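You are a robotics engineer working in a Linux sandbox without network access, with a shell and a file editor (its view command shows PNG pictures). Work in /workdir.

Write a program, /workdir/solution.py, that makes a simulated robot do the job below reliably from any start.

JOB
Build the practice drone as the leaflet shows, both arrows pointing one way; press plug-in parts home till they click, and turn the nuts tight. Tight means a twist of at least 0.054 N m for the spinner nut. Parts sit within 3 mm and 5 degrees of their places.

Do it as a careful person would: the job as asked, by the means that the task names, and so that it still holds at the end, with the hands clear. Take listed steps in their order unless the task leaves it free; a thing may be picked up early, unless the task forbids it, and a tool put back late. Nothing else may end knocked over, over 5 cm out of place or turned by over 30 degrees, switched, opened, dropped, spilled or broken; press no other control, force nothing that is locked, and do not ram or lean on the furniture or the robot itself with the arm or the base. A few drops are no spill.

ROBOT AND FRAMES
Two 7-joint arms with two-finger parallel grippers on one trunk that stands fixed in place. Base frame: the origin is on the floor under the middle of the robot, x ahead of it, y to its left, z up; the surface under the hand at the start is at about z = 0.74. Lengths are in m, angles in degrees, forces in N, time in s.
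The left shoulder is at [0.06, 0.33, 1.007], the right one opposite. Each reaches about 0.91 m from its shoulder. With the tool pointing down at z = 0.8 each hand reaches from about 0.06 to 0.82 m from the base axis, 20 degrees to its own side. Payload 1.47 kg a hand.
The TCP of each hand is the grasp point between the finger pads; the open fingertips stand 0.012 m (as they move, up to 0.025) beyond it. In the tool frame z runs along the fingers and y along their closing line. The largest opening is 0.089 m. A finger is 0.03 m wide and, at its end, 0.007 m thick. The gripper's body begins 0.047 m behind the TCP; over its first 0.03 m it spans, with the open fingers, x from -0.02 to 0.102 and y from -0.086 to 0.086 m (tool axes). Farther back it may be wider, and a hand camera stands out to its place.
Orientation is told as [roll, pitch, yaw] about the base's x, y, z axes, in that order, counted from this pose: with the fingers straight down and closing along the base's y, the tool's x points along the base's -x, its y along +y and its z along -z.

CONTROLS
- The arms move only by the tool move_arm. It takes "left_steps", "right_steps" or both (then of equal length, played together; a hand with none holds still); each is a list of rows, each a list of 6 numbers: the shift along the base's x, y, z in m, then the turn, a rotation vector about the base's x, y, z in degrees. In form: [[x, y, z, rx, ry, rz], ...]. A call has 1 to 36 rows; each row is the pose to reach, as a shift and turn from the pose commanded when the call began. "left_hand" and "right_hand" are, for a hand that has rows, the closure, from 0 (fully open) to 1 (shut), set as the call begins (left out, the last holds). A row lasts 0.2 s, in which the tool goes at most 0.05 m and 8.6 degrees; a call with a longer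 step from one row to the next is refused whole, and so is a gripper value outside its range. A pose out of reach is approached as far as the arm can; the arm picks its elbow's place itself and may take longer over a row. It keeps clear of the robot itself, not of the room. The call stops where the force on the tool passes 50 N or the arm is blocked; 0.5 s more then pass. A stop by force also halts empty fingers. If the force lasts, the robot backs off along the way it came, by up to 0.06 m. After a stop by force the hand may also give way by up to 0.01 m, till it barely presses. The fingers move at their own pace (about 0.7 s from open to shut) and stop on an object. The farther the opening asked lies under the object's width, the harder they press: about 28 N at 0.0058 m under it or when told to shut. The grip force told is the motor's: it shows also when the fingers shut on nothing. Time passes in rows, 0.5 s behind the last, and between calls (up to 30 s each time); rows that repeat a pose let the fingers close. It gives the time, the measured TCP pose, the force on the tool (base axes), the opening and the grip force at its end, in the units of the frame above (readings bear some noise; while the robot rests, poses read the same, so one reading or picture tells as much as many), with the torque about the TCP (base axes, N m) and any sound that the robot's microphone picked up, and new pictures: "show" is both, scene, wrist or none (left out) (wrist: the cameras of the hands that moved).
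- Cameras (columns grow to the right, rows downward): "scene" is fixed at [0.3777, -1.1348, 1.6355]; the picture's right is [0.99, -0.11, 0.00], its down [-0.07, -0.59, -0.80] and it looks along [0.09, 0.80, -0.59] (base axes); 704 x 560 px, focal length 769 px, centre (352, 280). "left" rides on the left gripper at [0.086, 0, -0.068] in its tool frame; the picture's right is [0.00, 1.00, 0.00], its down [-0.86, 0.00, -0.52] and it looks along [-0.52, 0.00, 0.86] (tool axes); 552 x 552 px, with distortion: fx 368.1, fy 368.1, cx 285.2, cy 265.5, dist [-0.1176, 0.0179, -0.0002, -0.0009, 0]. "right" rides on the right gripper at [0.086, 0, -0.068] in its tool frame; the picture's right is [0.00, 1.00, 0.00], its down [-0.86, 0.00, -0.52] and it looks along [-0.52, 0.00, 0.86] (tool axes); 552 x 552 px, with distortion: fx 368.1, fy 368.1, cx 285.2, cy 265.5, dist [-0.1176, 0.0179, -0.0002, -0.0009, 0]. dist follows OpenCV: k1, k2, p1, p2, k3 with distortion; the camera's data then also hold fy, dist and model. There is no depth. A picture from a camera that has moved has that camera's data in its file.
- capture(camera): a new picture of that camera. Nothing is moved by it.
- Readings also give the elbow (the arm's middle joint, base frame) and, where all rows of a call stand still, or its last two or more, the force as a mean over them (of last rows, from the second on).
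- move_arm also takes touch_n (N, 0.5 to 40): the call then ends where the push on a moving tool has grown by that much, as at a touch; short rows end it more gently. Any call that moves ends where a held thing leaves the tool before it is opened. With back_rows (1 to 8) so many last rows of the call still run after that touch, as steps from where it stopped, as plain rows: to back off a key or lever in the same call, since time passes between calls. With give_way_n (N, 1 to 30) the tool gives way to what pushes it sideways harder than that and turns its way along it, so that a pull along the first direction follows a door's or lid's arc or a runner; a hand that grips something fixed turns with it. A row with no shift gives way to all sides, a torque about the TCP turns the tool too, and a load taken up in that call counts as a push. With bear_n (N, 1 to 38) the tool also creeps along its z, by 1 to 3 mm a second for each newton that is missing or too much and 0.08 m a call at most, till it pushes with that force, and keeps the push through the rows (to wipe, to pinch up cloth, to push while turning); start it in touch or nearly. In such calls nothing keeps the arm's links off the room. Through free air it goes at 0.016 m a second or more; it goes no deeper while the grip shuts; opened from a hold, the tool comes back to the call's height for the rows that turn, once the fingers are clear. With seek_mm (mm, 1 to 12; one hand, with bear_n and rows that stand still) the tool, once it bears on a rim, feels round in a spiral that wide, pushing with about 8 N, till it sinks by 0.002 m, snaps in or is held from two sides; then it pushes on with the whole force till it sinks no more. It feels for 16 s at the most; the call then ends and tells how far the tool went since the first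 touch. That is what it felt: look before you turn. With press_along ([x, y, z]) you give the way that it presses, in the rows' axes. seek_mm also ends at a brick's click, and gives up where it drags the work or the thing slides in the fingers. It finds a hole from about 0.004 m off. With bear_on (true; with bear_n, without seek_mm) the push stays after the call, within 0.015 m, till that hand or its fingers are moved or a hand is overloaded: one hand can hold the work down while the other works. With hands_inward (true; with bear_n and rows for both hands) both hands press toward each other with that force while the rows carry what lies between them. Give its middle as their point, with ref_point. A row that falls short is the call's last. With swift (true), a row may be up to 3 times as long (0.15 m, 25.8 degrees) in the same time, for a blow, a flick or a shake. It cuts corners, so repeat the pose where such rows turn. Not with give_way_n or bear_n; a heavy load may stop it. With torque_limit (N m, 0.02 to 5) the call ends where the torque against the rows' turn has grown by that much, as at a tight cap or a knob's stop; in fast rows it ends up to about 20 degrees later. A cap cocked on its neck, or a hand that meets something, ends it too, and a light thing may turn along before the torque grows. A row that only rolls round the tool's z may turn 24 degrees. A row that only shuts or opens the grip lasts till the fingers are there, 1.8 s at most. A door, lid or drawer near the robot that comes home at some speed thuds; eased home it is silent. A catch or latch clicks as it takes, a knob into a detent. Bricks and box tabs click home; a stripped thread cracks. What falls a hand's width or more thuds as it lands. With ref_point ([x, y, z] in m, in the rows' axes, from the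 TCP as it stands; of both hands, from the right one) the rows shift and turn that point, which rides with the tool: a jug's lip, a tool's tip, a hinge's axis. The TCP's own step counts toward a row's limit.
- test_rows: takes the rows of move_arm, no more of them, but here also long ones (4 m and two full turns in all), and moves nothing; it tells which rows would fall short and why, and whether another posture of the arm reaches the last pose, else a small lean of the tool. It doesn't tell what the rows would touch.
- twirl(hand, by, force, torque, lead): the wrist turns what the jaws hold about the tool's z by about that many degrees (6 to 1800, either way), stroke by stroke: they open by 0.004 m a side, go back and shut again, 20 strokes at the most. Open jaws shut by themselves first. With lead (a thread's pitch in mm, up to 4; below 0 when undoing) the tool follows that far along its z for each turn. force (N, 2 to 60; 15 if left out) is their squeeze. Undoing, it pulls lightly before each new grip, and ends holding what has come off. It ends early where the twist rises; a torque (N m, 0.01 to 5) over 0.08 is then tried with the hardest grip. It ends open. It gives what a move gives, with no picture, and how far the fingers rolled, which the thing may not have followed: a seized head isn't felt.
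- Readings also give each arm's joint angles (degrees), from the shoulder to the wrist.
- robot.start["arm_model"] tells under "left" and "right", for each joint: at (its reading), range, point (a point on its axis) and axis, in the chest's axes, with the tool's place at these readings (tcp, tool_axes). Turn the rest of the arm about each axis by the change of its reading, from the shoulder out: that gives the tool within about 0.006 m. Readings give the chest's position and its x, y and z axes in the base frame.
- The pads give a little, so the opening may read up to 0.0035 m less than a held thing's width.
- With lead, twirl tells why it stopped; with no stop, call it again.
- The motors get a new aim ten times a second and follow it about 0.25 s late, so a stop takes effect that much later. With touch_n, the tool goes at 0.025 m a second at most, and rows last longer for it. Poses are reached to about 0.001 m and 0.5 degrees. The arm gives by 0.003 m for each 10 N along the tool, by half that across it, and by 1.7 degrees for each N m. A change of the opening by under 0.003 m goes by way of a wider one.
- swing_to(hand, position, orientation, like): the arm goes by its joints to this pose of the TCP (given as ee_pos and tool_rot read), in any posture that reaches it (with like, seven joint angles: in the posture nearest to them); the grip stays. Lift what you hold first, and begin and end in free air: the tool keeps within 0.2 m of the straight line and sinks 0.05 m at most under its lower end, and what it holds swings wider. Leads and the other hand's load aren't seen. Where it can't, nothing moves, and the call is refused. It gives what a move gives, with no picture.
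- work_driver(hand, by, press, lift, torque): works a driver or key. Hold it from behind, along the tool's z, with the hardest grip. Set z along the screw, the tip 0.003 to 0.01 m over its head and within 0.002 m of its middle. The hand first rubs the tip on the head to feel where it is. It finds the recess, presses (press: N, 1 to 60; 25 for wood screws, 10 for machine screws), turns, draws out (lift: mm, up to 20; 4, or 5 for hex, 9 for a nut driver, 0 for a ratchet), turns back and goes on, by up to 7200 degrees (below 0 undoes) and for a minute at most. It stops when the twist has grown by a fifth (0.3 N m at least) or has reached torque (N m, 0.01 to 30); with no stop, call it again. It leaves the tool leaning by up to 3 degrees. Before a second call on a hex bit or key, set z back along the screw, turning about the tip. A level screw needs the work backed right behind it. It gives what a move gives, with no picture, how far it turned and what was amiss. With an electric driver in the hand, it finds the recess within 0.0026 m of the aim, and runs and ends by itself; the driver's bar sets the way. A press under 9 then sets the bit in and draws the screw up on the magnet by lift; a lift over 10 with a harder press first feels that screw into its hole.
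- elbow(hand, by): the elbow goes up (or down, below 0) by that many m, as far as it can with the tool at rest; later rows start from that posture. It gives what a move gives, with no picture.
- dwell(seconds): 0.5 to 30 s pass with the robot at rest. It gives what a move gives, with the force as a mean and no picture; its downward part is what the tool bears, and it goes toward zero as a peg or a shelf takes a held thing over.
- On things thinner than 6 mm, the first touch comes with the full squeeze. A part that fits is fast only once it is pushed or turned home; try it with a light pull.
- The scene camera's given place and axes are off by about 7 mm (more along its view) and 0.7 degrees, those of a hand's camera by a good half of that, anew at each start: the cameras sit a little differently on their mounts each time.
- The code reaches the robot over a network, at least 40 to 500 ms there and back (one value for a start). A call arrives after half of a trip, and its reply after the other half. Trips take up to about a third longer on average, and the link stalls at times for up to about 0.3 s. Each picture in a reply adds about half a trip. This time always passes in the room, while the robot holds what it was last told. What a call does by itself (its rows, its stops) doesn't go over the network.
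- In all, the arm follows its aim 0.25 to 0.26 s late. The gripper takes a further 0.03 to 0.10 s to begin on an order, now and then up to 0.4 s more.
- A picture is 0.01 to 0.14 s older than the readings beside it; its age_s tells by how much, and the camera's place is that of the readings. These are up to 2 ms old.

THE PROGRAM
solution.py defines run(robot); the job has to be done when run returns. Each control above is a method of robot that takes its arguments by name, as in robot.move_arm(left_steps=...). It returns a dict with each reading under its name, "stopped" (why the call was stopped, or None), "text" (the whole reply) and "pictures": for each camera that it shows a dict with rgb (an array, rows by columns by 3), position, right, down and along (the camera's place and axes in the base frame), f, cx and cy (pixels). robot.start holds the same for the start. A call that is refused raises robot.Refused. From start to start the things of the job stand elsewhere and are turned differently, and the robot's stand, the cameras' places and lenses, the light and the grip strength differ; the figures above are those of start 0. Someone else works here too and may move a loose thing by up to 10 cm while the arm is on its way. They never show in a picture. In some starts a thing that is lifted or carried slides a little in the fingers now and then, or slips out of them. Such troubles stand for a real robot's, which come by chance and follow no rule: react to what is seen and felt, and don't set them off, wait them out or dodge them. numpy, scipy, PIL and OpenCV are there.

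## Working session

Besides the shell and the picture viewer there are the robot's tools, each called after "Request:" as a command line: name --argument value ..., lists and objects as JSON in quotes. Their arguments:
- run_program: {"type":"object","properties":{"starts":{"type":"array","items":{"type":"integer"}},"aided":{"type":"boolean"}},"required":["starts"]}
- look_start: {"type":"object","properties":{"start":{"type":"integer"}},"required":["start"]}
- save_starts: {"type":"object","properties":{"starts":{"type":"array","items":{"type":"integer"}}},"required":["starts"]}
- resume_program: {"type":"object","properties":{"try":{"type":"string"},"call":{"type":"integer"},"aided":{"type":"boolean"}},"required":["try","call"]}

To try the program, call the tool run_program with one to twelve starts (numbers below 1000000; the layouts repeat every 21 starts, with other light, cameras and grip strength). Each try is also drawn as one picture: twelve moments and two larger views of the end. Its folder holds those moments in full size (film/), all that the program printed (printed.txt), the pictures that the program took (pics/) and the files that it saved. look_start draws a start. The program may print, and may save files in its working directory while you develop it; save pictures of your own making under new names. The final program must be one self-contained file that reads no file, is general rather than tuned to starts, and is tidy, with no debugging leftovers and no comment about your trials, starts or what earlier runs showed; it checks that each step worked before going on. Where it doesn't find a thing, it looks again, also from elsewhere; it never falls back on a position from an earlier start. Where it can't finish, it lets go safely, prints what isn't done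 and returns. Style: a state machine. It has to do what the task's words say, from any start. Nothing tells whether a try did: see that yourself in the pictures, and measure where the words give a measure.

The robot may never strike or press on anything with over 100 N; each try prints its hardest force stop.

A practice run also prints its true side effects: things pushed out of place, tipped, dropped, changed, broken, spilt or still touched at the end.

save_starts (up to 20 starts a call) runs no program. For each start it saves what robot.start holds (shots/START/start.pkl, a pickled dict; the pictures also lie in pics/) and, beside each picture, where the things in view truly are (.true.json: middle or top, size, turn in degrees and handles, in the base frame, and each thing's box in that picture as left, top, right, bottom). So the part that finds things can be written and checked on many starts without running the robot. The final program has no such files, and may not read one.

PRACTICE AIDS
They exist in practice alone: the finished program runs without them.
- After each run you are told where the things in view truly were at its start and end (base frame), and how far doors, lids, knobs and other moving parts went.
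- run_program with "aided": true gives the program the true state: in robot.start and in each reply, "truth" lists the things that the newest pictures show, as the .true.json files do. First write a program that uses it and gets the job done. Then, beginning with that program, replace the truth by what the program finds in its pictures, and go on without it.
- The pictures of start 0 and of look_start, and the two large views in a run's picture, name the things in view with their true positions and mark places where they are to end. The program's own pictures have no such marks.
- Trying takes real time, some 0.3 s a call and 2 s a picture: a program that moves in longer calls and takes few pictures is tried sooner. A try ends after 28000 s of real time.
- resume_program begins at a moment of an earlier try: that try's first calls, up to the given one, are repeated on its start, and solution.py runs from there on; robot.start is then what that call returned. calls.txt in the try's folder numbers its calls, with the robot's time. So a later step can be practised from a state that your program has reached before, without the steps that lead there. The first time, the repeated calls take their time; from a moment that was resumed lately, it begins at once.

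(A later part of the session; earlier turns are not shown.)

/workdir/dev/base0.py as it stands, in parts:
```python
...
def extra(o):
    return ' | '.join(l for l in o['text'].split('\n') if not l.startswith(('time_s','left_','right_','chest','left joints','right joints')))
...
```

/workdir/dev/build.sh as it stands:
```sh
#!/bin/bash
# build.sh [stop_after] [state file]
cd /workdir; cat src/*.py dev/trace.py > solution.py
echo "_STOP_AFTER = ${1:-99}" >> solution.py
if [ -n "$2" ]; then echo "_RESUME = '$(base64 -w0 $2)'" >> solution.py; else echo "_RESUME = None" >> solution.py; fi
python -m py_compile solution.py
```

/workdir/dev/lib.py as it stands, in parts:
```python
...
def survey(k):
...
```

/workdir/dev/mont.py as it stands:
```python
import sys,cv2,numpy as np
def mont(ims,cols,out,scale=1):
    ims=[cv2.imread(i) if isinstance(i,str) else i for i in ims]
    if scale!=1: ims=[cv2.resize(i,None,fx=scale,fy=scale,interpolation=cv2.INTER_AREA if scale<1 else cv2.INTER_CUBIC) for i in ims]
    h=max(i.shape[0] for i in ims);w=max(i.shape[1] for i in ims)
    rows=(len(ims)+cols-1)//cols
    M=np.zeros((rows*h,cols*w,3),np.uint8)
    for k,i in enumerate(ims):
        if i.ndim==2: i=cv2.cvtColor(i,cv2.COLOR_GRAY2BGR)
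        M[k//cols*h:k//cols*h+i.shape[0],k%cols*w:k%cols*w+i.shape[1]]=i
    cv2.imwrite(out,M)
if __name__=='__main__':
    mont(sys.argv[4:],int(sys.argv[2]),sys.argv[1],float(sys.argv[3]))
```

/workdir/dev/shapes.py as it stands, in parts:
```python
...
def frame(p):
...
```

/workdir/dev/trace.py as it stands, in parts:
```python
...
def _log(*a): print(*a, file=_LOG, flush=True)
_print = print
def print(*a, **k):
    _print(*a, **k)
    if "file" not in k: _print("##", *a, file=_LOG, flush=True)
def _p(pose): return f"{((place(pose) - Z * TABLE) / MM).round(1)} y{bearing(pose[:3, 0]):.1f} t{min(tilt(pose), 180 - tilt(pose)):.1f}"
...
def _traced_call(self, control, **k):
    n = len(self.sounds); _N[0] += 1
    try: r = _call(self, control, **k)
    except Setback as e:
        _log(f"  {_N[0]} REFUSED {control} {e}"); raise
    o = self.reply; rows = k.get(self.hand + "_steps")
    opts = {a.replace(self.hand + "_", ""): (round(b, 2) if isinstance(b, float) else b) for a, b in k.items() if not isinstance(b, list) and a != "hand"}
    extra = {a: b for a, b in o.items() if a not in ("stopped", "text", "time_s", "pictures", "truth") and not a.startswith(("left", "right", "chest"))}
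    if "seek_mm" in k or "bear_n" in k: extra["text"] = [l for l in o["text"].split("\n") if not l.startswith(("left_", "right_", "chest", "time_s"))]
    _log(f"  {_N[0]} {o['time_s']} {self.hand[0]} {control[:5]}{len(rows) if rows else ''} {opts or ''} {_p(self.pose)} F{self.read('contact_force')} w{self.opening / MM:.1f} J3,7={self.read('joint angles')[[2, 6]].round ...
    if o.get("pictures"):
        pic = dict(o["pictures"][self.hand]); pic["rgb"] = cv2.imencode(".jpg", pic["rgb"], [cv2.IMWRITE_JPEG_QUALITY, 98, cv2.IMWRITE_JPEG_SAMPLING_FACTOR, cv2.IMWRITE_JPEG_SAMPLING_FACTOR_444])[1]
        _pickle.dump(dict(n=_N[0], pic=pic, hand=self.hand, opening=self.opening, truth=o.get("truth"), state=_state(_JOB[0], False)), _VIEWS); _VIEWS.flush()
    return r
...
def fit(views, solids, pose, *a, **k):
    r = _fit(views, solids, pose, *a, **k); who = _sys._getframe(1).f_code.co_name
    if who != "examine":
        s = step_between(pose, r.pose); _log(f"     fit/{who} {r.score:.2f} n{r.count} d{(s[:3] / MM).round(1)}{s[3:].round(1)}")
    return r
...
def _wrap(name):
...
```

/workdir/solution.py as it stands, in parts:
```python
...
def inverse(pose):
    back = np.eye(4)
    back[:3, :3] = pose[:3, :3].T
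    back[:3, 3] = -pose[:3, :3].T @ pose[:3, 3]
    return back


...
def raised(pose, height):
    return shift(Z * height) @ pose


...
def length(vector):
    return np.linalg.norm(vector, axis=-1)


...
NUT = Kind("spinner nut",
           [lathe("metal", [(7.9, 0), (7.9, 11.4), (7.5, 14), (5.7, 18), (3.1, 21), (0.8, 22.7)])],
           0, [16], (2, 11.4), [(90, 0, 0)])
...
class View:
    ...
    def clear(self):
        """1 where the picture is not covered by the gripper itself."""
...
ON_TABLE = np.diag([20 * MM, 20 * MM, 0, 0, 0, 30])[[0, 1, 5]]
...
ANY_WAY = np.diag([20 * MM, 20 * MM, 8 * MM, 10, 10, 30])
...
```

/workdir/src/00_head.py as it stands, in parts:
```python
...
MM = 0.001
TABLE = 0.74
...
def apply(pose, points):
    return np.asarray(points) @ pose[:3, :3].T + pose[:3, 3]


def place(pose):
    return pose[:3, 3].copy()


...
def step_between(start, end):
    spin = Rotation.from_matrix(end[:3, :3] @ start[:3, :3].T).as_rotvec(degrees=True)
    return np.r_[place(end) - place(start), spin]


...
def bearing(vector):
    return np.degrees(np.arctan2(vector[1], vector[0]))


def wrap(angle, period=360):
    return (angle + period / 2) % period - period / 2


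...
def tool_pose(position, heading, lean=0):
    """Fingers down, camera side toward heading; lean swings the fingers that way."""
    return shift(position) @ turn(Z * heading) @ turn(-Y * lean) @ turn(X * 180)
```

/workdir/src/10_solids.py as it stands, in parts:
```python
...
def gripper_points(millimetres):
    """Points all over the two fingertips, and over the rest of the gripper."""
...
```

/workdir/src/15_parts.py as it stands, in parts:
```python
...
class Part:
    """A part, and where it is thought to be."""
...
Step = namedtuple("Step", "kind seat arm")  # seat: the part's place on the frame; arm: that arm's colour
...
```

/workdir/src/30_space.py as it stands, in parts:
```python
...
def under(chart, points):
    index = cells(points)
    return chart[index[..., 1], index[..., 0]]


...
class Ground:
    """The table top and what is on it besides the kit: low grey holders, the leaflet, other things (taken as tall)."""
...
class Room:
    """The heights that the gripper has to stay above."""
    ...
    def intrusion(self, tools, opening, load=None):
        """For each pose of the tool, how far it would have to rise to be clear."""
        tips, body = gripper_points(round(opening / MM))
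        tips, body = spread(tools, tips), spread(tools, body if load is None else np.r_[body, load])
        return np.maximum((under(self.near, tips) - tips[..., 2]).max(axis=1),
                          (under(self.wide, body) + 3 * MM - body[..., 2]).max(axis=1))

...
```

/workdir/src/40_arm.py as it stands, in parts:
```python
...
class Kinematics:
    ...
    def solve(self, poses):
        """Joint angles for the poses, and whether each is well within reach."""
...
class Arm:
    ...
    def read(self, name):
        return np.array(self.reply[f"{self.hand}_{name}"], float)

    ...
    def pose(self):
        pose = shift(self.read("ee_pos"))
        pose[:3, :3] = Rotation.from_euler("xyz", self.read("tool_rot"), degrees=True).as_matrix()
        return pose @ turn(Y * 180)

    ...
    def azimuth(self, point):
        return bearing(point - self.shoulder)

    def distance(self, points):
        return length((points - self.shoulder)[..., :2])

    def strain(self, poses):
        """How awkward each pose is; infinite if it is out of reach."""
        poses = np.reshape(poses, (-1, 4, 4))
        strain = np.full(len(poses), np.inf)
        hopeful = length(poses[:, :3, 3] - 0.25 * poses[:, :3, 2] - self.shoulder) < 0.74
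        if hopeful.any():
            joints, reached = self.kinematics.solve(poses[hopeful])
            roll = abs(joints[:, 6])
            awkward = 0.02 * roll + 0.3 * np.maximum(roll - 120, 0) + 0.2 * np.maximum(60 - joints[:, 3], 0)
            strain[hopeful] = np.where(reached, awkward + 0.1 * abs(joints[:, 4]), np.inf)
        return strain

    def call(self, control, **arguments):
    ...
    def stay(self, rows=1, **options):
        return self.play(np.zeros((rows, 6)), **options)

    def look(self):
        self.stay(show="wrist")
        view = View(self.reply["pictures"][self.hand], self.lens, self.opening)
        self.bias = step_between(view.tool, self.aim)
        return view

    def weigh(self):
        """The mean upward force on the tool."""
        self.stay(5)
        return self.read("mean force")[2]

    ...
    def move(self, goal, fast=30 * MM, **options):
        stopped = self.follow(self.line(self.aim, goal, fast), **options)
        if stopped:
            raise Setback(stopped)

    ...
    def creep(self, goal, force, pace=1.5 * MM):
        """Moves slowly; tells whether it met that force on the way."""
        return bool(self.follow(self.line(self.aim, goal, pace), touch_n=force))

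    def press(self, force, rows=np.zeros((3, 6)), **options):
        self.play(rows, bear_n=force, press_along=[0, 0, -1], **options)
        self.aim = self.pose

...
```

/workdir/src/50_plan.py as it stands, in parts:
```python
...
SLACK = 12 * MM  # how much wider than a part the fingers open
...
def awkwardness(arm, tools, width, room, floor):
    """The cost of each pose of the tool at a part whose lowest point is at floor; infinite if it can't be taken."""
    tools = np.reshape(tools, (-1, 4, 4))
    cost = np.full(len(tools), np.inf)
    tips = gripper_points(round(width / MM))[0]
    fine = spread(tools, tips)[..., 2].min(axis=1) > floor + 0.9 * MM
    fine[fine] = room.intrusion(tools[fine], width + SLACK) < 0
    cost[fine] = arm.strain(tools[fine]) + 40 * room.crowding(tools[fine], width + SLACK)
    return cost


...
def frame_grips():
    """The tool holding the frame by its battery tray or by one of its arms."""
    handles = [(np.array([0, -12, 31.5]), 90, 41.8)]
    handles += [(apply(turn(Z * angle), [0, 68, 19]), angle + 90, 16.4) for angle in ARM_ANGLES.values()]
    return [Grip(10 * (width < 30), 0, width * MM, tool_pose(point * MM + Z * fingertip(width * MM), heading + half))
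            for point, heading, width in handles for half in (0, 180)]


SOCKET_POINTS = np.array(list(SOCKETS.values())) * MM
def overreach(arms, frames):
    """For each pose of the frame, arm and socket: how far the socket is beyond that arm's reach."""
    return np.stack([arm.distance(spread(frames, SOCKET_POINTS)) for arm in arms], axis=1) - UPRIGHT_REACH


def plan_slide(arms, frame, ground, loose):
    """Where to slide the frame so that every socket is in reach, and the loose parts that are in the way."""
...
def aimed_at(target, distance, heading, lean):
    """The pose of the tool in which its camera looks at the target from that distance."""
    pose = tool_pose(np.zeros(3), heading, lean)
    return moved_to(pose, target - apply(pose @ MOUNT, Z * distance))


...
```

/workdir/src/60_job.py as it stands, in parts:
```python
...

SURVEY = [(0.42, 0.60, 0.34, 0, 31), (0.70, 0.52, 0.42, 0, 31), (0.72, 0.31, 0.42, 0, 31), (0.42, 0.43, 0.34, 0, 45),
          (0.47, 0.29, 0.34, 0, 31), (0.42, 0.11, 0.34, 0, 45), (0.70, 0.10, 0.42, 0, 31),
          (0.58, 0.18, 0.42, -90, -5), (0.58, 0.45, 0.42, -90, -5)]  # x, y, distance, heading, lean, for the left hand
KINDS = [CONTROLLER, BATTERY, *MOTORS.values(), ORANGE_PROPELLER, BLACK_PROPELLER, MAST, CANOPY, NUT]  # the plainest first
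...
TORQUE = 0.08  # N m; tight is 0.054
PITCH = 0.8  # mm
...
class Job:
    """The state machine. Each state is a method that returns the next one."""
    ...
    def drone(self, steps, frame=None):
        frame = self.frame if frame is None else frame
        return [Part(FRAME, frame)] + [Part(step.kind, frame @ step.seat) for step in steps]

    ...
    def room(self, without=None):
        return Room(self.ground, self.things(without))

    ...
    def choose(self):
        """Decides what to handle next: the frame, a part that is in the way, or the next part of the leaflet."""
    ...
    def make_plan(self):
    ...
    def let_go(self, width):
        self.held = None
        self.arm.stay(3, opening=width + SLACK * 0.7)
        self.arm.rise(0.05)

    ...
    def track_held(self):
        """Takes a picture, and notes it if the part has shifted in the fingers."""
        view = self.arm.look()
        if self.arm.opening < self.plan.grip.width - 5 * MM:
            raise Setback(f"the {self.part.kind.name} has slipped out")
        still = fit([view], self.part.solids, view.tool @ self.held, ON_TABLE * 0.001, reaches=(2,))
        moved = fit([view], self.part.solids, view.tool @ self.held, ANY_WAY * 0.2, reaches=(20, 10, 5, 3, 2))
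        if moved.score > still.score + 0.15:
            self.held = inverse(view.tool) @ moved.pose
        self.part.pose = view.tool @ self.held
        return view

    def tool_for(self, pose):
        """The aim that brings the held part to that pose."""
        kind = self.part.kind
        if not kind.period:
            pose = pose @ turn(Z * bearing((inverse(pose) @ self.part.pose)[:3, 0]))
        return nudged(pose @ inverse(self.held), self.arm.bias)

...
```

```bash
cd /workdir && grep -n "fell short" runs/015_*/trace.txt | cut -c1-170 | head -20; grep -n -B12 -m1 "fell short" runs/015_start31/trace.txt | cut -c1-170;  grep -n -B12 -m1 "fell short" runs/015_start34/trace.txt | cut -c1-170; grep -n REFUSED runs/015_*/trace.txt | cut -c1-260; cat dev/s1.py
```

```text
runs/015_start21/trace.txt:740:## Trying again: the arm fell short
runs/015_start21/trace.txt:745:## Trying again: the arm fell short
runs/015_start21/trace.txt:750:## Trying again: the arm fell short
runs/015_start21/trace.txt:755:## Trying again: the arm fell short
runs/015_start21/trace.txt:760:## Trying again: the arm fell short
runs/015_start21/trace.txt:765:## Trying again: the arm fell short
runs/015_start21/trace.txt:770:## Stopped: the arm fell short. Not done: spinner nut on the red arm, spinner nut on the green arm, spinner nut on the blue arm, spinner nu
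runs/015_start31/trace.txt:780:## Trying again: the arm fell short
runs/015_start31/trace.txt:785:## Trying again: the arm fell short
runs/015_start31/trace.txt:790:## Trying again: the arm fell short
runs/015_start31/trace.txt:795:## Trying again: the arm fell short
runs/015_start31/trace.txt:800:## Trying again: the arm fell short
runs/015_start31/trace.txt:805:## Trying again: the arm fell short
runs/015_start31/trace.txt:810:## Trying again: the arm fell short
runs/015_start31/trace.txt:815:## Trying again: the arm fell short
runs/015_start31/trace.txt:820:## Stopped: the arm fell short. Not done: spinner nut on the green arm, spinner nut on the blue arm, spinner nut on the yellow arm.
768-  461 1108.5 r swing  [ 331.7 -599.5  309.7] y-44.9 t0.1 F[-0.4  1.2  0.5] w24.7 J3,7=[-0.  0.]   
769-  462 1113.3 l move_20 {'hand': 0.0} [491.3 197.5 185.4] y-5.2 t34.2 F[ 0.8 -0.2  0.6] w88.8 J3,7=[38.  8.]   
770-  463 1117.5 l move_14 {'hand': 0.0} [585.  -45.1 110.9] y-35.0 t54.9 F[-0.1 -0.1 -1.2] w88.8 J3,7=[145.  35.]   
771-  464 1120.1 l move_10 {'hand': 0.0} [585.5 -45.2  63.2] y-35.0 t54.9 F[0.4 0.  0.4] w88.8 J3,7=[146.  36.]   
772-  465 1121.0 l move_1 {'show': 'wrist'} [586.  -45.1  63.4] y-35.0 t54.9 F[0.2 0.1 0. ] w88.8 J3,7=[146.  36.]   
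773-  466 1123.3 l move_8  [585.9 -45.   93.8] y-35.0 t54.9 F[ 0.3 -0.7 -0.3] w88.8 J3,7=[145.  36.]   
774-  467 1127.4 l move_13 {'hand': 0.0} [607.4 -60.5 138.2] y-35.6 t31.2 F[-0.2  0.1 -0.1] w88.8 J3,7=[102. 142.]   
775-  468 1128.3 l move_1 {'show': 'wrist'} [607.4 -60.3 138.1] y-35.5 t31.2 F[0.1 0.2 0.8] w88.8 J3,7=[102. 141.]   
776-     find spinner nut: ['0.74 [640.7 -82.9   0. ] y-44.9 t0.0']
777-     plan fit direct=True left cost 6 lean 0 w16 from [640.7 -82.9   0. ] y-44.9 t0.0 to [505.2 316.   69.5] y-13.9 t0.0 0.1s
778-grasp [spinner nut] real 983
779-  469 1130.5 l move_15 {'hand': 0.68} [612.6 -63.4 131.9] y-34.5 t25.8 F[-0.7 -0.2 -0.2] w27.7 J3,7=[100. 162.]   
780:## Trying again: the arm fell short
runs/015_start21/trace.txt:10:  9 REFUSED swing_to it found no way there; nothing moved
runs/015_start21/trace.txt:22:  18 REFUSED swing_to it found no way there; nothing moved
runs/015_start22/trace.txt:10:  9 REFUSED swing_to it found no way there; nothing moved
runs/015_start22/trace.txt:22:  18 REFUSED swing_to it found no way there; nothing moved
runs/015_start31/trace.txt:10:  9 REFUSED swing_to it found no way there; nothing moved
runs/015_start31/trace.txt:22:  18 REFUSED swing_to it found no way there; nothing moved
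runs/015_start31/trace.txt:34:  27 REFUSED swing_to it found no way there; nothing moved
runs/015_start34/trace.txt:10:  9 REFUSED swing_to it found no way there; nothing moved
runs/015_start34/trace.txt:22:  18 REFUSED swing_to it found no way there; nothing moved
import pickle,time
MOUNT = shift([0.0865, 0, -0.068]) @ turn(Z * 90) @ turn(X * -31.15)
class Lens: pass
class View:
    def __init__(s,*a): pass
def over(target,distance,heading,lean):
    pose=tool_pose([0,0,0],heading,lean)
    return moved_to(pose,np.array(target)-apply(pose@MOUNT,Z*distance))
def run(robot):
    t0=time.time()
    arms={h:Arm(robot,h,[]) for h in HANDS};out=[];truth={}
    def shot(a,name):
        a.look();o=a.reply;pic=o['pictures'][a.hand]
        out.append(dict(name=name,hand=a.hand,pic=pic,aim=a.aim,read={k:v for k,v in o.items() if k!='pictures'}))
        for t in o['truth']: truth[t['name'],tuple(np.round(t['centre'],2))]=t
    def go(a,p,name):
        if not a.reaches(p)[0]: print('unreach',name,a.kinematics.solve(p)[0].round())
        try: a.swing(p);shot(a,name)
        except Blocked as e: print(name,e)
    def park(a): a.swing(tool_pose([.33,.6*a.side,1.05],45*a.side))
    for a in arms.values(): park(a)
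    for a in arms.values():
        s=a.side
        for x,y,d,hd,l in [(.47,.53,.34,0,31),(.70,.52,.42,0,31),(.72,.31,.42,0,31),(.47,.32,.34,0,31),(.47,.11,.34,0,31),(.70,.10,.42,0,31)]:
            go(a,over([x,y*s,TABLE],d,hd,l),'survey')
        for y in (.18,.45): go(a,over([.58,y*s,TABLE],.42,-90*s,-5),'survey')
        F=[t for t in truth.values() if 'frame' in t['name']][0];c=np.array(F['centre'])
        for hd,z in ((-110,.95),(-60,.87),(0,.95),(60,.87),(110,.95)):
            p=np.r_[c[:2],z];az=a.azimuth(p)
            while not a.reaches(tool_pose(p,az+hd))[0]: p[:2]-=unit((p-a.shoulder)[:2])*.02
            go(a,tool_pose(p,az+hd),'cal')
        park(a)
    pickle.dump(dict(views=out,truth=list(truth.values()),start={k:v for k,v in robot.start.items() if k!='pictures'}),open('survey.pkl','wb'))
    print(time.time()-t0)
```

```bash
cd /workdir && cat > dev/u3.py <<'EOF'
from lib import *
import zlib
class R:
    class Refused(Exception): pass
_NAMES={k.name:k for k in KINDS}
def load(path):
    d=pickle.loads(zlib.decompress(open(path,'rb').read()))
    r=R();r.start=dict(pickle.load(open('/workdir/tmp/start.pkl','rb')));r.start.update(d['start']);job=Job(r)
    job.frame,job.held=d['frame'],d['held']
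    job.done,job.todo=([Step(_NAMES[n],s,a) for n,s,a in d[key]] for key in('done','todo'))
    job.loose=[Part(_NAMES[n],p) for n,p in d['loose']];job.arm=job.arms[d['arm']]
    for a,v in zip(job.arms,d['arms']): a.lens.error,a.lens.gain,a.aim,a.bias=v
    job.ground=Ground.__new__(Ground);job.ground.__dict__.update(d['ground'])
    return job
if __name__=='__main__':
    if not os.path.exists('tmp/start.pkl'): pickle.dump(survey(21)[0]['start'],open('tmp/start.pkl','wb'))
    job=load('runs/015_start31/state_0088.pkz');a=job.arms[0]
    print(a.kinematics.limits.T)
    for p in [tool_pose([.585,-.045,.85],-35,55),tool_pose([.607,-.06,.878],-35,31)]+[aimed_at(np.array([x,y,TABLE]),d,h,l) for x,y,d,h,l in SURVEY]:
        print(place(p).round(2),a.kinematics.solve(p)[0].round(),a.strain(p))
    job=load('runs/015_start22/state_0162.pkz')
    goal,b=plan_slide(job.arms,job.frame,job.ground,job.loose);print(place(job.frame),bearing(job.frame[:3,0]),step_between(job.frame,goal))
    for arm,grip in itertools.product(job.arms,frame_grips()):
        print(arm.hand,[(Room(job.ground,job.drone(job.done,f)[1:]+job.loose).intrusion(f@grip.pose,grip.width+SLACK).round(3),arm.strain(f@grip.pose).round()) for f in (job.frame,goal)])
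    job=load('runs/015_start34/state_0107.pkz') if os.path.exists('runs/015_start34/state_0107.pkz') else load(sorted(glob.glob('runs/015_start34/state_*'))[1])
    job.choose();p=job.make_plan();print(job.part.kind.name,p.grip.width,p.cost);room=job.room(job.part)
    for w in (0,4,8,12):
        t=p.goal@p.grip.pose;tips,body=gripper_points(round(p.grip.width/MM+w));tips,body=apply(t,tips),apply(t,body)
        print(w,(under(room.near,tips)-tips[:,2]).max(),(under(room.wide,body)+3*MM-body[:,2]).max())
EOF
OMP_NUM_THREADS=1 python dev/u3.py
```

```text
[[-175. -116. -175.   -3. -175.  -95. -175.]
 [ 175.  118.  175.  181.  175.  178.  175.]]
[ 0.58 -0.04  0.85] [[ 36.  34.   0. 126.   1. -34.  -1.]] [0.15829747]
[ 0.61 -0.06  0.88] [[ 35.  28.   0. 107.  -1.  13.   1.]] [0.13258868]
[0.38 0.6  0.98] [[-48. -23.   0. 146.  36.  41. -72.]] [5.02465809]
[0.66 0.52 1.06] [[-20.   9.   0. 102.  16.  40. -30.]] [2.17911145]
[0.68 0.31 1.06] [[  2.   6.   0. 107.  -2.  36.   3.]] [0.2498126]
[0.33 0.43 0.96] [[-34. -81.   0. 184.  35.  43. -53.]] [inf]
[0.43 0.29 0.98] [[  7. -40.   0. 162.  -8.  28.  13.]] [1.05652125]
[0.33 0.11 0.96] [[ 57. -42.   0. 165. -57.  45.  95.]] [7.59125745]
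[0.66 0.1  1.06] [[ 24.  12.   0.  98. -18.  42.  34.]] [2.49684521]
[0.58 0.02 1.02] [[ 32.  29.   0.  68.  -4.  85. -57.]] [1.57287233]
[0.58 0.29 1.02] [[  6.   9.   0.  98.  -5.  74. -82.]] [2.1667059]
[0.61529703 0.17357096 0.74      ] -128.01646638165928 [-0.105 -0.12   0.     0.     0.     0.   ]
left [(array([0.006]), array([0.])), (array([0.006]), array([0.]))]
left [(array([0.006]), array([14.])), (array([0.006]), array([inf]))]
left [(array([0.037]), array([0.])), (array([0.037]), array([1.]))]
left [(array([0.037]), array([15.])), (array([0.037]), array([11.]))]
left [(array([0.037]), array([1.])), (array([0.037]), array([1.]))]
left [(array([0.037]), array([2.])), (array([0.037]), array([7.]))]
left [(array([0.02]), array([13.])), (array([0.02]), array([8.]))]
left [(array([0.02]), array([1.])), (array([0.02]), array([1.]))]
left [(array([0.02]), array([2.])), (array([0.02]), array([3.]))]
left [(array([0.02]), array([1.])), (array([0.02]), array([1.]))]
right [(array([0.006]), array([inf])), (array([0.006]), array([2.]))]
right [(array([0.006]), array([inf])), (array([0.006]), array([2.]))]
right [(array([0.037]), array([inf])), (array([0.037]), array([1.]))]
right [(array([0.037]), array([inf])), (array([0.037]), array([12.]))]
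right [(array([0.037]), array([6.])), (array([0.037]), array([2.]))]
right [(array([0.037]), array([4.])), (array([0.037]), array([1.]))]
right [(array([0.02]), array([10.])), (array([0.02]), array([10.]))]
right [(array([0.02]), array([1.])), (array([0.02]), array([1.]))]
right [(array([0.02]), array([inf])), (array([0.02]), array([1.]))]
right [(array([0.02]), array([inf])), (array([0.02]), array([5.]))]
canopy 0.058 12.250788952830414
0 0.0025044023492535317 -0.012995600034932275
4 0.0017044023492535088 -0.013795600034932298
8 0.0007044023492535079 -0.0147956000349323
12 -0.000295597650746493 -0.0157956000349323
```

```bash
cd /workdir && python - <<'EOF'
import re
def sub(f,a,b):
    s=open(f).read();assert s.count(a)==1,(f,a,s.count(a));open(f,'w').write(s.replace(a,b))
sub('dev/trace.py','''_log(f"  {_N[0]} REFUSED {control} {e}"); raise''','''_N[0] -= 1; _log(f"  REFUSED {control} {e}"); raise''')
sub('dev/trace.py','''    _print(*a, **k)
    if "file" not in k: _print("##", *a, file=_LOG, flush=True)''','''    if "file" in k or not str(a[0]).startswith("Fitted"): _print(*a, **k)
    if "file" not in k: _print("##", *a, file=_LOG, flush=True)''')
sub('dev/trace.py','''not a.startswith(("left", "right", "chest"))}''','''not a.startswith(("left", "right", "chest", "stopped", "heard"))}''')
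sub('dev/trace.py','''    if "seek_mm" in k or "bear_n" in k: extra["text"] = [l for l in o["text"].split("\\n") if not l.startswith(("left_", "right_", "chest", "time_s"))]\n''','''    if control == "move_arm" and len(rows) == 5 and not np.any(rows): extra["mean"] = self.read("mean force").tolist()\n''')
sub('dev/trace.py','''J3,7={self.read('joint angles')[[2, 6]].round()}", self.sounds[n:] or "", r or "",''','''J={self.read('joint angles')[2:].round().astype(int)}", self.sounds[n:] or "", (r or "").split("; the commanded")[0].split("hand): ")[-1],''')
sub('src/60_job.py','(0.42, 0.43, 0.34, 0, 45)','(0.46, 0.45, 0.34, 0, 31)')
sub('src/40_arm.py','''0.2 * np.maximum(60 - joints[:, 3], 0)
''','''0.2 * np.maximum(60 - joints[:, 3], 0)
            awkward += 0.5 * np.clip(30 - joints[:, 5], 0, 40)
''')
sub('src/50_plan.py','''    fine[fine] = room.intrusion(tools[fine], width + SLACK) < 0
''','''    for opening in width + SLACK, width:
        fine[fine] = room.intrusion(tools[fine], opening) < 0
''')
sub('src/60_job.py','''        still = fit([view], self.part.solids, view.tool @ self.held, ON_TABLE * 0.001, reaches=(2,))
        moved = fit([view], self.part.solids, view.tool @ self.held, ANY_WAY * 0.2, reaches=(20, 10, 5, 3, 2))
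        if moved.score > still.score + 0.15:
            self.held = inverse(view.tool) @ moved.pose
''','''        pose, across = view.tool @ self.held, view.tool[:3, 1]
        sink, slide, pivot = np.r_[Z * 5 * MM, 0, 0, 0], np.r_[np.cross(across, Z) * MM, 0, 0, 0], np.r_[0, 0, 0, across * 3]
        best = fit([view], self.part.solids, pose, ON_TABLE * 0.001, reaches=(2,))
        for freedom in [sink], [sink, slide, pivot]:
            moved = fit([view], self.part.solids, pose, np.array(freedom), reaches=(24, 12, 6, 3, 2))
            best = moved if moved.score > max(best.score + 0.25, 0.6) else best
        self.held = inverse(view.tool) @ best.pose
''')
EOF
cat > dev/x1.py <<'EOF'

def _screw(self):
    arm = self.arm
    def tr(tag):
        arm.look(); p = place(arm.pose)
        ts = [t for t in arm.reply["truth"] if length(np.array(t["centre"][:2]) - p[:2]) < .02 or "frame" in t["name"]]
        _log("   TRUTH", tag, [(t["name"][-5:], t["centre"], t["yaw"], t["tilt"]) for t in ts])
    def pull(tag):
        arm.stay(4, opening=0); a = arm.weigh(); arm.move(raised(arm.aim, 3 * MM), fast=MM); b = arm.weigh(); tr(tag); arm.move(raised(arm.aim, -3 * MM), fast=MM)
        print("pull", tag, a, b)
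    tool = self.tool_for(self.plan.goal)
    self.sounds.clear()
    arm.move(raised(tool, 14 * MM), fast=4 * MM); tr("over")
    arm.creep(raised(tool, 3.5 * MM), 3, pace=MM); tr("on")
    if arm.pose[2, 3] > tool[2, 3] + 6.5 * MM:
        arm.press(8, seek_mm=2); tr("seek")
    self.held = None
    for _ in range(8):
        stopped = arm.call("twirl", hand=arm.hand, by=900, force=20, torque=TORQUE, lead=PITCH)
        arm.aim = arm.pose; tr("twirl")
        if stopped and "twist" in stopped: break
    print("sounds", self.sounds)
    pull("after twirl")
    arm.press(10); print("pressed", self.sounds); arm.move(arm.pose)
    pull("after press")
    stopped = arm.call("twirl", hand=arm.hand, by=180, force=20, torque=TORQUE, lead=PITCH); arm.aim = arm.pose; tr("again")
    print("again", stopped, arm.reply.get("fingers rolled"), self.sounds)
    self.let_go(NUT.widths[0])
    return self.check
Job.screw = _screw; _wrap("screw")
_r = _restore
def _restore(job, d): _r(job, d); _N[0] -= 2
EOF
dev/build.sh 99 runs/015_start21/state_0402.pkz && cat dev/x1.py >> solution.py && sed -n 398,402p runs/015_start21/calls.txt; grep -n "^  40[123] " runs/015_start21/trace.txt | cut -c1-120
```

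```text
398 848.6 s move_arm
399 851.3 s move_arm
400 852.1 s move_arm
401 855.4 s move_arm
402 857.3 s swing_to
665:  401 851.3 l move_10  [656.4 140.4 136.4] y0.5 t0.1 F[ 0.1 -0.4 -0.3] w24.1 J3,7=[22. 26.]   
667:  402 852.1 l move_1 {'show': 'wrist'} [656.3 140.5 136. ] y0.5 t0.0 F[-0.4  0.   0.5] w24.1 J3,7=[22. 26.]   
674:  403 855.4 l move_12  [655.6 141.7 218.7] y0.4 t0.1 F[-0.3  0.7  0.1] w24.1 J3,7=[22. 25.]   
```

Request:
resume_program --try "015_start21" --call 400 --aided true

```text
start 21: the program ran to its end; ended at 1620 s after 235 calls; force stops 1, the hardest at 50 N; side effects: none; picture: runs/016_start21/film.png
truly, at the start (base frame, m): practice drone frame middle [0.551, 0.032, 0.761], turned 179.0 degrees; black propeller middle [0.612, 0.5, 0.761], turned 15.0 degrees; orange propeller middle [0.639, 0.395, 0.761], turned 15.0 degrees; black propeller middle [0.626, 0.448, 0.761], turned 15.0 degrees; orange propeller middle [0.653, 0.343, 0.761], turned 15.0 degrees; red motor middle [0.35, 0.47, 0.763], turned -163.0 degrees; green motor middle [0.46, 0.542, 0.763], turned -59.0 degrees; blue motor middle [0.602, 0.261, 0.763], turned -10.0 degrees; yellow motor middle [0.399, 0.606, 0.763], turned -96.0 degrees; spinner nut middle [0.392, -0.101, 0.751], turned 153.0 degrees; spinner nut middle [0.401, 0.048, 0.751], turned -93.0 degrees; spinner nut middle [0.365, -0.371, 0.751], turned -77.0 degrees; spinner nut middle [0.475, -0.283, 0.759], turned 132.0 degrees; flight controller middle [0.409, -0.439, 0.749], turned -69.0 degrees; white canopy middle [0.736, -0.418, 0.753], turned -136.0 degrees; flight battery middle [0.604, -0.191, 0.752], turned 95.0 degrees
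truly, at the end (base frame, m): practice drone frame middle [0.55, 0.031, 0.761], turned 179.0 degrees; black propeller middle [0.612, 0.5, 0.761], turned 15.0 degrees; orange propeller middle [0.639, 0.395, 0.761], turned 15.0 degrees; black propeller middle [0.666, 0.014, 0.744], turned -39.0 degrees; orange propeller middle [0.653, 0.343, 0.761], turned 15.0 degrees; red motor middle [0.655, -0.077, 0.794], turned 116.0 degrees; green motor middle [0.453, -0.124, 0.754], turned -172.0 degrees; blue motor middle [0.449, 0.145, 0.792], turned -24.0 degrees; yellow motor middle [0.661, 0.103, 0.761], turned -179.0 degrees; spinner nut middle [0.392, -0.101, 0.751], turned 153.0 degrees; spinner nut middle [0.401, 0.048, 0.751], turned -93.0 degrees; spinner nut middle [0.445, -0.07, 0.783], turned 151.0 degrees; spinner nut middle [0.655, -0.077, 0.82], turned 146.0 degrees; white canopy middle [0.55, -0.016, 0.783], turned -1.0 degrees; flight battery middle [0.551, 0.061, 0.782], turned 179.0 degrees; antenna mast middle [0.551, 0.117, 0.802], turned -78.0 degrees
sounds ['pop']
pull after twirl -0.03 -0.39
pressed ['pop']
pull after press 9.33 5.43
again the twist at the wrist rose to the torque asked for None ['pop']
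sounds []
pull after twirl 0.27 -0.05
pressed []
pull after press -0.12 -0.01
again the jaws are shut, and hold nothing None []
Trying again: the spinner nut is not in its place
Trying again: there is no way to move the spinner nut
Trying again: there is no way to move the spinner nut
Trying again: there is no way to move the spinner nut
Trying again: there is no way to move the spinner nut
Trying again: there is no way to move the spinner nut
Trying again: there is no way to move the spinner nut
Trying again: there is no way to move the spinner nut
Stopped: there is no way to move the spinner nut. Not done: spinner nut on the green arm, spinner nut on the blue arm, spinner nut on the yellow arm.
done 13/16 sim 1620.0 real 1271
```

View /workdir/runs/016_start21/film.png

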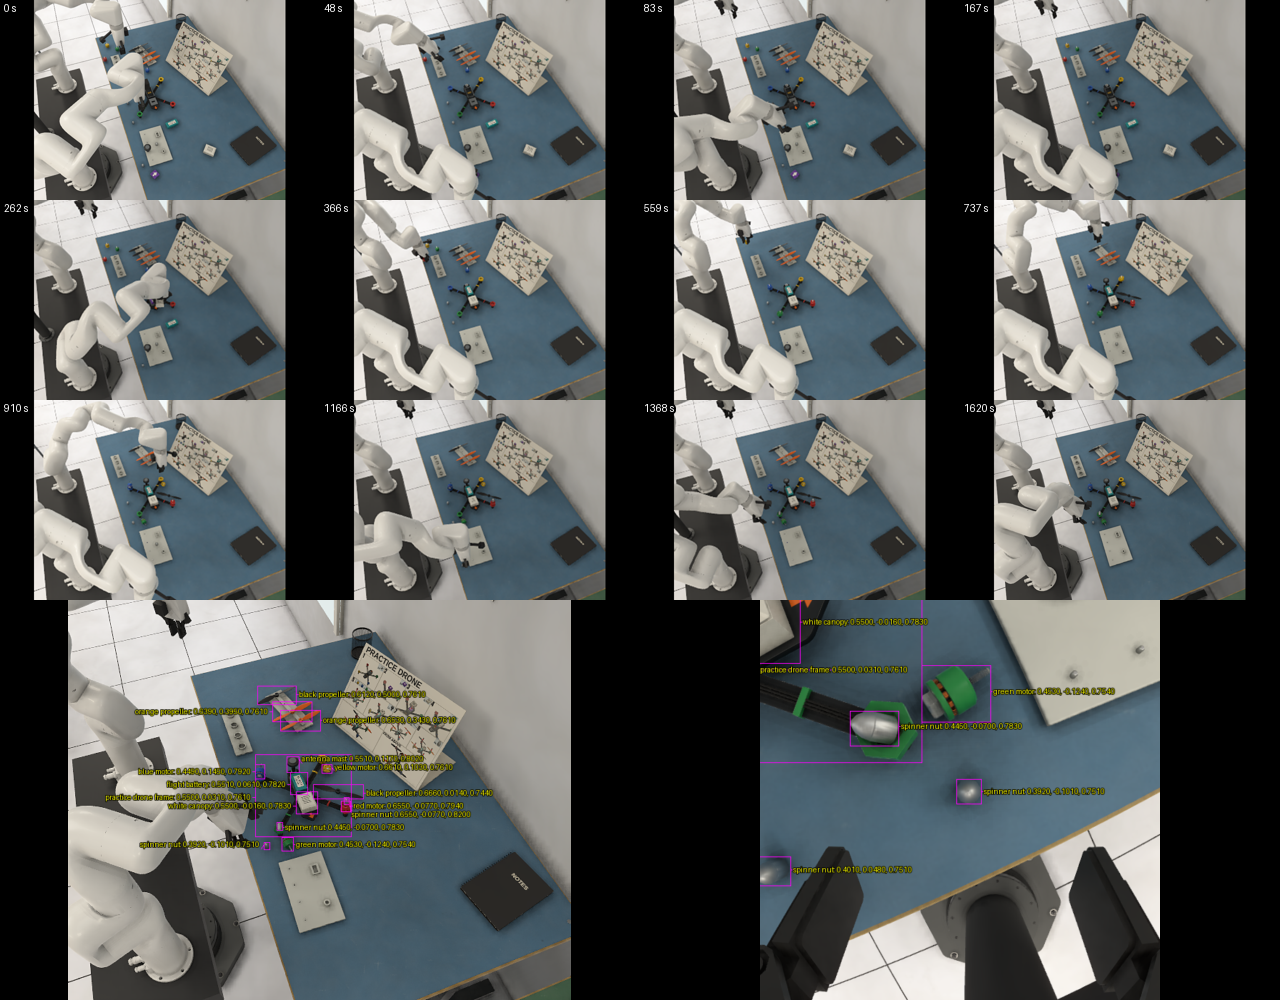

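```bash
cd /workdir; awk '/^screw/{f=1} f{print; n++} n>48{exit}' runs/016_start21/trace.txt | cut -c1-330; grep -v "move_arm$\|swing_to$" runs/016_start21/calls.txt | head -30
```

```text
screw [spinner nut] real 634
  425 962.6 r move_6  [653.7 -71.9 111.5] y30.2 t0.1 F[-0.2 -0.2 -0.5] w16.0 J=[ 25  76 -19  64   4]   
  426 963.4 r move_1 {'show': 'wrist'} [653.7 -71.9 111.6] y30.2 t0.1 F[-0.4  0.  -0.4] w16.0 J=[ 25  76 -19  64   4]   
   TRUTH over [('frame', [0.55, 0.035, 0.761], 179.0, 0), ('motor', [0.655, -0.073, 0.794], 120.0, 0), ('r nut', [0.654, -0.072, 0.835], 150.0, 0)]
  427 966.5 r move_11 {'touch_n': 3} [653.7 -73.1 101.7] y30.2 t0.1 F[-0.2 -0.2  0.3] w16.0 J=[ 25  77 -20  63   4]  the force on the tool changed by as much as was asked 
  428 967.3 r move_1 {'show': 'wrist'} [653.7 -73.1 101.7] y30.2 t0.1 F[ 0.5 -0.8  0.3] w16.0 J=[ 25  77 -20  63   4]   
   TRUTH on [('frame', [0.55, 0.034, 0.761], 179.0, 0), ('motor', [0.655, -0.073, 0.794], 120.0, 0), ('r nut', [0.655, -0.073, 0.825], 150.0, 0)]
  429 970.6 r twirl {'by': 900, 'force': 20, 'torque': 0.08, 'lead': 0.8} [653.7 -73.  101.5] y19.6 t0.1 F[-0.1 -0.6  0. ] w16.0 J=[ 23  77 -18  62  13] ['pop'] it has come off its thread and is still held {'fingers rolled': 11.0, 'strokes': 1}
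  430 971.5 r move_1 {'show': 'wrist'} [653.7 -73.  101.5] y19.6 t0.1 F[-0.3 -0.3 -0.8] w16.0 J=[ 23  77 -18  62  13]   
   TRUTH twirl [('frame', [0.55, 0.034, 0.761], 179.0, 0), ('motor', [0.655, -0.073, 0.794], 122.0, 0), ('r nut', [0.655, -0.073, 0.825], 139.0, 0)]
  431 993.8 r twirl {'by': 900, 'force': 20, 'torque': 0.08, 'lead': 0.8} [654.9 -73.8 102.1] y39.1 t0.0 F[ 0.9 -0.7  0.2] w16.6 J=[ 19  77 -15  62  -8]  the force on the tool passed its limit at 50 N (the readings are from after the stop) {'stops so far': '1, the hardest at 50 N', 'fingers rolled': 340.0, 'strokes': 3}
  432 994.6 r move_1 {'show': 'wrist'} [655.3 -73.7 101.7] y39.3 t0.1 F[-0.5 -0.4  0.3] w16.6 J=[ 19  77 -15  62  -8]   {'stops so far': '1, the hardest at 50 N'}
   TRUTH twirl [('frame', [0.552, 0.031, 0.761], 180.0, 0), ('motor', [0.657, -0.074, 0.796], 120.0, 3), ('r nut', [0.656, -0.073, 0.826], 159.0, 3)]
  433 1045.0 r twirl {'by': 900, 'force': 20, 'torque': 0.08, 'lead': 0.8} [654.7 -76.6  99.9] y-140.9 t0.6 F[-0.9 -1.  -0.1] w24.6 J=[-21  78  16  60 156]   {'stops so far': '1, the hardest at 50 N', 'fingers rolled': 900.0, 'strokes': 6}
  434 1045.9 r move_1 {'show': 'wrist'} [654.6 -76.6  99.9] y-140.9 t0.6 F[ 0.4 -0.1 -0.7] w24.6 J=[-21  78  16  60 156]   {'stops so far': '1, the hardest at 50 N'}
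   TRUTH twirl [('frame', [0.55, 0.031, 0.761], 179.0, 0), ('motor', [0.655, -0.076, 0.795], 116.0, 0), ('r nut', [0.655, -0.076, 0.824], -17.0, 0)]
  435 1103.2 r twirl {'by': 900, 'force': 20, 'torque': 0.08, 'lead': 0.8} [654.7 -76.9  99.7] y-141.0 t0.1 F[ 0.4  0.  -0.3] w24.6 J=[-22  78  17  62 155]   {'stops so far': '1, the hardest at 50 N', 'fingers rolled': 900.0, 'strokes': 6}
  436 1104.0 r move_1 {'show': 'wrist'} [654.7 -76.9  99.7] y-141.0 t0.1 F[0.1 0.  0.3] w24.6 J=[-22  78  17  62 155]   {'stops so far': '1, the hardest at 50 N'}
   TRUTH twirl [('frame', [0.55, 0.031, 0.761], 179.0, 0), ('motor', [0.655, -0.077, 0.795], 116.0, 0), ('r nut', [0.655, -0.077, 0.822], 168.0, 0)]
  437 1123.7 r twirl {'by': 900, 'force': 20, 'torque': 0.08, 'lead': 0.8} [655.2 -76.8  99.7] y17.6 t0.0 F[ 0.2 -0.2  0.5] w24.6 J=[ 7 78 -5 60  8]  the twist at the wrist rose to the torque asked for {'stops so far': '1, the hardest at 50 N', 'fingers rolled': 12.0, 'strokes': 2}
  438 1124.5 r move_1 {'show': 'wrist'} [655.2 -76.8  99.7] y17.6 t0.0 F[-0.7 -0.1  0.3] w24.6 J=[ 7 78 -5 60  8]   {'stops so far': '1, the hardest at 50 N'}
   TRUTH twirl [('frame', [0.55, 0.031, 0.761], 179.0, 0), ('motor', [0.655, -0.077, 0.795], 117.0, 0), ('r nut', [0.655, -0.077, 0.822], 151.0, 0)]
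## sounds ['pop']
  439 1126.2 r move_4 {'hand': 1.0} [655.2 -76.8  99.7] y17.6 t0.0 F[-0.9 -0.4 -0.1] w15.8 J=[ 7 78 -6 60  8]   {'stops so far': '1, the hardest at 50 N'}
  440 1127.9 r move_5  [655.2 -76.8  99.7] y17.6 t0.0 F[0.2 0.  0. ] w15.8 J=[ 7 78 -5 60  8]   {'stops so far': '1, the hardest at 50 N', 'mean': [-0.27, 0.06, -0.03]}
  441 1129.3 r move_4  [655.1 -77.  101.9] y17.6 t0.1 F[-0.1  0.1  0.2] w15.8 J=[ 7 78 -5 60  8]   {'stops so far': '1, the hardest at 50 N'}
  442 1131.0 r move_5  [655.1 -77.1 101.7] y17.6 t0.0 F[ 0.3  0.7 -1.2] w15.8 J=[ 7 78 -5 60  8]   {'stops so far': '1, the hardest at 50 N', 'mean': [-0.19, 0.11, -0.39]}
  443 1131.8 r move_1 {'show': 'wrist'} [655.1 -77.  101.7] y17.6 t0.0 F[ 0.6 -0.2  0. ] w15.8 J=[ 7 78 -5 60  8]   {'stops so far': '1, the hardest at 50 N'}
   TRUTH after twirl [('frame', [0.55, 0.031, 0.761], 179.0, 0), ('motor', [0.655, -0.077, 0.797], 117.0, 0), ('r nut', [0.655, -0.077, 0.824], 151.0, 0)]
  444 1133.3 r move_4  [655.1 -77.   99.8] y17.6 t0.0 F[-0.6  0.  -0.4] w15.8 J=[ 7 78 -5 60  8]   {'stops so far': '1, the hardest at 50 N'}
## pull after twirl -0.03 -0.39
  445 1134.6 r move_3 {'bear_n': 10} [656.4 -76.7  98.4] y17.6 t0.2 F[-4.5 -1.5 10. ] w15.8 J=[ 7 78 -6 60  8]   {'stops so far': '1, the hardest at 50 N'}
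## pressed ['pop']
  446 1135.4 r move_1  [656.4 -76.7  98.4] y17.6 t0.3 F[-3.6 -0.8  9.7] w15.8 J=[ 7 78 -6 60  8]   {'stops so far': '1, the hardest at 50 N'}
  447 1136.9 r move_4 {'hand': 1.0} [656.4 -76.6  98.4] y17.6 t0.3 F[-4.1 -1.   8.7] w15.8 J=[ 7 78 -6 60  8]   {'stops so far': '1, the hardest at 50 N'}
  448 1138.5 r move_5  [656.5 -76.6  98.4] y17.6 t0.3 F[-3.  -1.1  9.4] w15.8 J=[ 7 78 -6 60  8]   {'stops so far': '1, the hardest at 50 N', 'mean': [-3.7, -0.98, 9.33]}
  449 1140.0 r move_4  [656.6 -76.6  98.5] y17.6 t0.2 F[-1.4 -0.1  5.3] w15.8 J=[ 7 78 -5 60  8]   {'stops so far': '1, the hardest at 50 N'}
  450 1141.6 r move_5  [656.6 -76.7  98.5] y17.6 t0.2 F[-1.3 -0.2  4.4] w15.8 J=[ 7 78 -5 60  8]   {'stops so far': '1, the hardest at 50 N', 'mean': [-1.77, -0.32, 5.43]}
  451 1142.4 r move_1 {'show': 'wrist'} [656.6 -76.7  98.5] y17.6 t0.2 F[-1.6 -0.1  6.5] w15.8 J=[ 7 78 -5 60  8]   {'stops so far': '1, the hardest at 50 N'}
   TRUTH after press [('frame', [0.55, 0.031, 0.761], 179.0, 0), ('motor', [0.656, -0.077, 0.794], 117.0, 2), ('r nut', [0.656, -0.076, 0.821], 151.0, 2)]
  452 1143.9 r move_4  [656.4 -76.6  98.4] y17.6 t0.4 F[-2.5 -1.2  7.8] w15.8 J=[ 7 78 -6 60  8]   {'stops so far': '1, the hardest at 50 N'}
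## pull after press 9.33 5.43
  453 1155.2 r twirl {'by': 180, 'force': 20, 'torque': 0.08, 'lead': 0.8} [654.9 -76.8  98.2] y6.4 t0.1 F[-1.3  0.1 -1. ] w24.9 J=[ 5 78 -4 60 19]  the twist at the wrist rose to the torque asked for {'stops so far': '1, the hardest at 50 N', 'fingers rolled': 2.0, 'strokes': 2}
  454 1156.0 r move_1 {'show': 'wrist'} [654.9 -76.8  98.2] y6.4 t0.1 F[ 0.7 -0.2  0.8] w24.9 J=[ 5 78 -4 60 19]   {'stops so far': '1, the hardest at 50 N'}
   TRUTH again [('frame', [0.55, 0.031, 0.761], 179.0, 0), ('motor', [0.655, -0.077, 0.794], 116.0, 0), ('r nut', [0.655, -0.077, 0.82], 146.0, 0)]
## again the twist at the wrist rose to the torque asked for None ['pop']
  455 1157.3 r move_3 {'hand': 0.73} [654.9 -76.8  98.2] y6.4 t0.1 F[ 0.4 -1.5 -0.5] w24.9 J=[ 5 78 -4 60 19]   {'stops so far': '1, the hardest at 50 N'}
  456 1160.0 r move_10  [654.9 -77.  147.9] y6.4 t0.1 F[0.1 0.2 0.2] w24.9 J=[ 5 75 -3 66 18]   {'stops so far': '1, the hardest at 50 N'}
check [spinner nut] real 859
429 970.6 s twirl
431 993.8 s twirl
433 1045.0 s twirl
435 1103.2 s twirl
437 1123.7 s twirl
453 1155.2 s twirl
484 1231.5 s twirl
486 1234.6 s twirl
488 1237.7 s twirl
490 1240.7 s twirl
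492 1243.7 s twirl
494 1246.8 s twirl
496 1249.9 s twirl
498 1252.9 s twirl
514 1275.1 s twirl
```

```bash
cd /workdir && cat > dev/u4.py <<'EOF'
from u3 import *
job=load('runs/015_start31/state_0088.pkz');a=job.arms[0]
for z,l in (.04,0),(.10,0),(.14,0),(.22,0),(.04,10),(.04,20),(.04,30),(.12,30),(.22,30):
    ds=np.arange(.64,.92,.005);J,ok=a.kinematics.solve([tool_pose([.06+d,.33,TABLE+z],0,l) for d in ds])
    print(z,l,{e:round(ds[J[:,3]>e][np.argmax(np.diff(np.r_[ds[J[:,3]>e],9])>.006)],3) for e in (55,45,38,32,27) if (J[:,3]>e).any()})
def jobof(k):
    job=load('runs/015_start31/state_0088.pkz')
    job.frame=pickle.load(open(f'tmp/cal_{k}.pkl','rb'))[0];job.ground.__dict__.update(pickle.load(open(f'tmp/ground_{k}.pkl','rb')))
    job.loose=[Part(KINDS_[n],p) for n,p in pickle.load(open(f'tmp/parts_{k}.pkl','rb'))];return job
for k in range(21,36):
    job=jobof(k);room=Room(job.ground,[])
    sw=[room.intrusion([tool_pose(p+Z*.1,h) for h in range(0,360,20)],.025).max() for p in apply(job.frame,SOCKET_POINTS)]
    print(k,'sweep',round(max(sw),3),'over',overreach(job.arms,job.frame).min(axis=1).max().round(3),[(p.kind.name[:3]+p.kind.name[-3:],place(p.pose).round(2).tolist(),round(min(a.distance(p.middle) for a in job.arms),2),round(wrap(bearing(p.pose[:3,0])-min(job.arms,key=lambda a:a.distance(p.middle)).azimuth(p.middle),180))) for p in job.loose if min(a.distance(p.middle) for a in job.arms)>.70])
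EOF
OMP_NUM_THREADS=1 python dev/u4.py
```

```text
0.04 0 {55: np.float64(0.695), 45: np.float64(0.71), 38: np.float64(0.715), 32: np.float64(0.72), 27: np.float64(0.72)}
0.1 0 {55: np.float64(0.69), 45: np.float64(0.705), 38: np.float64(0.71), 32: np.float64(0.715), 27: np.float64(0.715)}
0.14 0 {55: np.float64(0.685), 45: np.float64(0.7), 38: np.float64(0.705), 32: np.float64(0.71), 27: np.float64(0.71)}
0.22 0 {55: np.float64(0.665), 45: np.float64(0.68), 38: np.float64(0.685), 32: np.float64(0.69), 27: np.float64(0.69)}
0.04 10 {55: np.float64(0.74), 45: np.float64(0.75), 38: np.float64(0.76), 32: np.float64(0.76), 27: np.float64(0.765)}
0.04 20 {55: np.float64(0.775), 45: np.float64(0.79), 38: np.float64(0.795), 32: np.float64(0.8), 27: np.float64(0.8)}
0.04 30 {55: np.float64(0.81), 45: np.float64(0.82), 38: np.float64(0.83), 32: np.float64(0.83), 27: np.float64(0.84)}
0.12 30 {55: np.float64(0.81), 45: np.float64(0.825), 38: np.float64(0.83), 32: np.float64(0.835), 27: np.float64(0.835)}
0.22 30 {55: np.float64(0.795), 45: np.float64(0.81), 38: np.float64(0.815), 32: np.float64(0.82), 27: np.float64(0.82)}
21 sweep -0.075 over -0.042 []
22 sweep -0.021 over 0.027 []
23 sweep -0.038 over 0.145 [('redtor', [0.77, 0.29, 0.74], np.float64(0.71), 10), ('oraler', [0.77, 0.45, 0.76], np.float64(0.72), -34), ('blaler', [0.79, 0.49, 0.76], np.float64(0.75), -37), ('blaler', [0.81, 0.54, 0.76], np.float64(0.78), -40), ('spinut', [0.74, -0.12, 0.74], np.float64(0.71), -5)]
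24 sweep -0.075 over 0.079 []
25 sweep -0.005 over 0.024 []
26 sweep -0.075 over 0.023 []
27 sweep -0.075 over -0.047 [('spinut', [0.79, -0.37, 0.74], np.float64(0.73), 8)]
28 sweep -0.075 over 0.046 [('batery', [0.77, -0.11, 0.74], np.float64(0.74), 36), ('canopy', [0.77, -0.29, 0.74], np.float64(0.71), 31)]
29 sweep -0.075 over 0.011 [('batery', [0.79, -0.09, 0.74], np.float64(0.76), 13)]
30 sweep -0.075 over 0.086 [('fliler', [0.81, -0.19, 0.74], np.float64(0.77), -30), ('canopy', [0.77, -0.27, 0.74], np.float64(0.71), 4), ('spinut', [0.74, -0.07, 0.74], np.float64(0.73), -13)]
31 sweep -0.026 over -0.031 [('batery', [0.72, -0.01, 0.74], np.float64(0.73), 73)]
32 sweep -0.017 over 0.146 [('batery', [0.76, -0.14, 0.74], np.float64(0.72), -14)]
33 sweep -0.055 over -0.056 [('yeltor', [0.76, 0.39, 0.74], np.float64(0.7), 53)]
34 sweep -0.075 over 0.01 [('fliler', [0.78, -0.15, 0.74], np.float64(0.74), -70), ('spinut', [0.81, -0.2, 0.74], np.float64(0.77), 15)]
35 sweep -0.075 over -0.102 [('batery', [0.79, -0.3, 0.74], np.float64(0.73), 60)]
```

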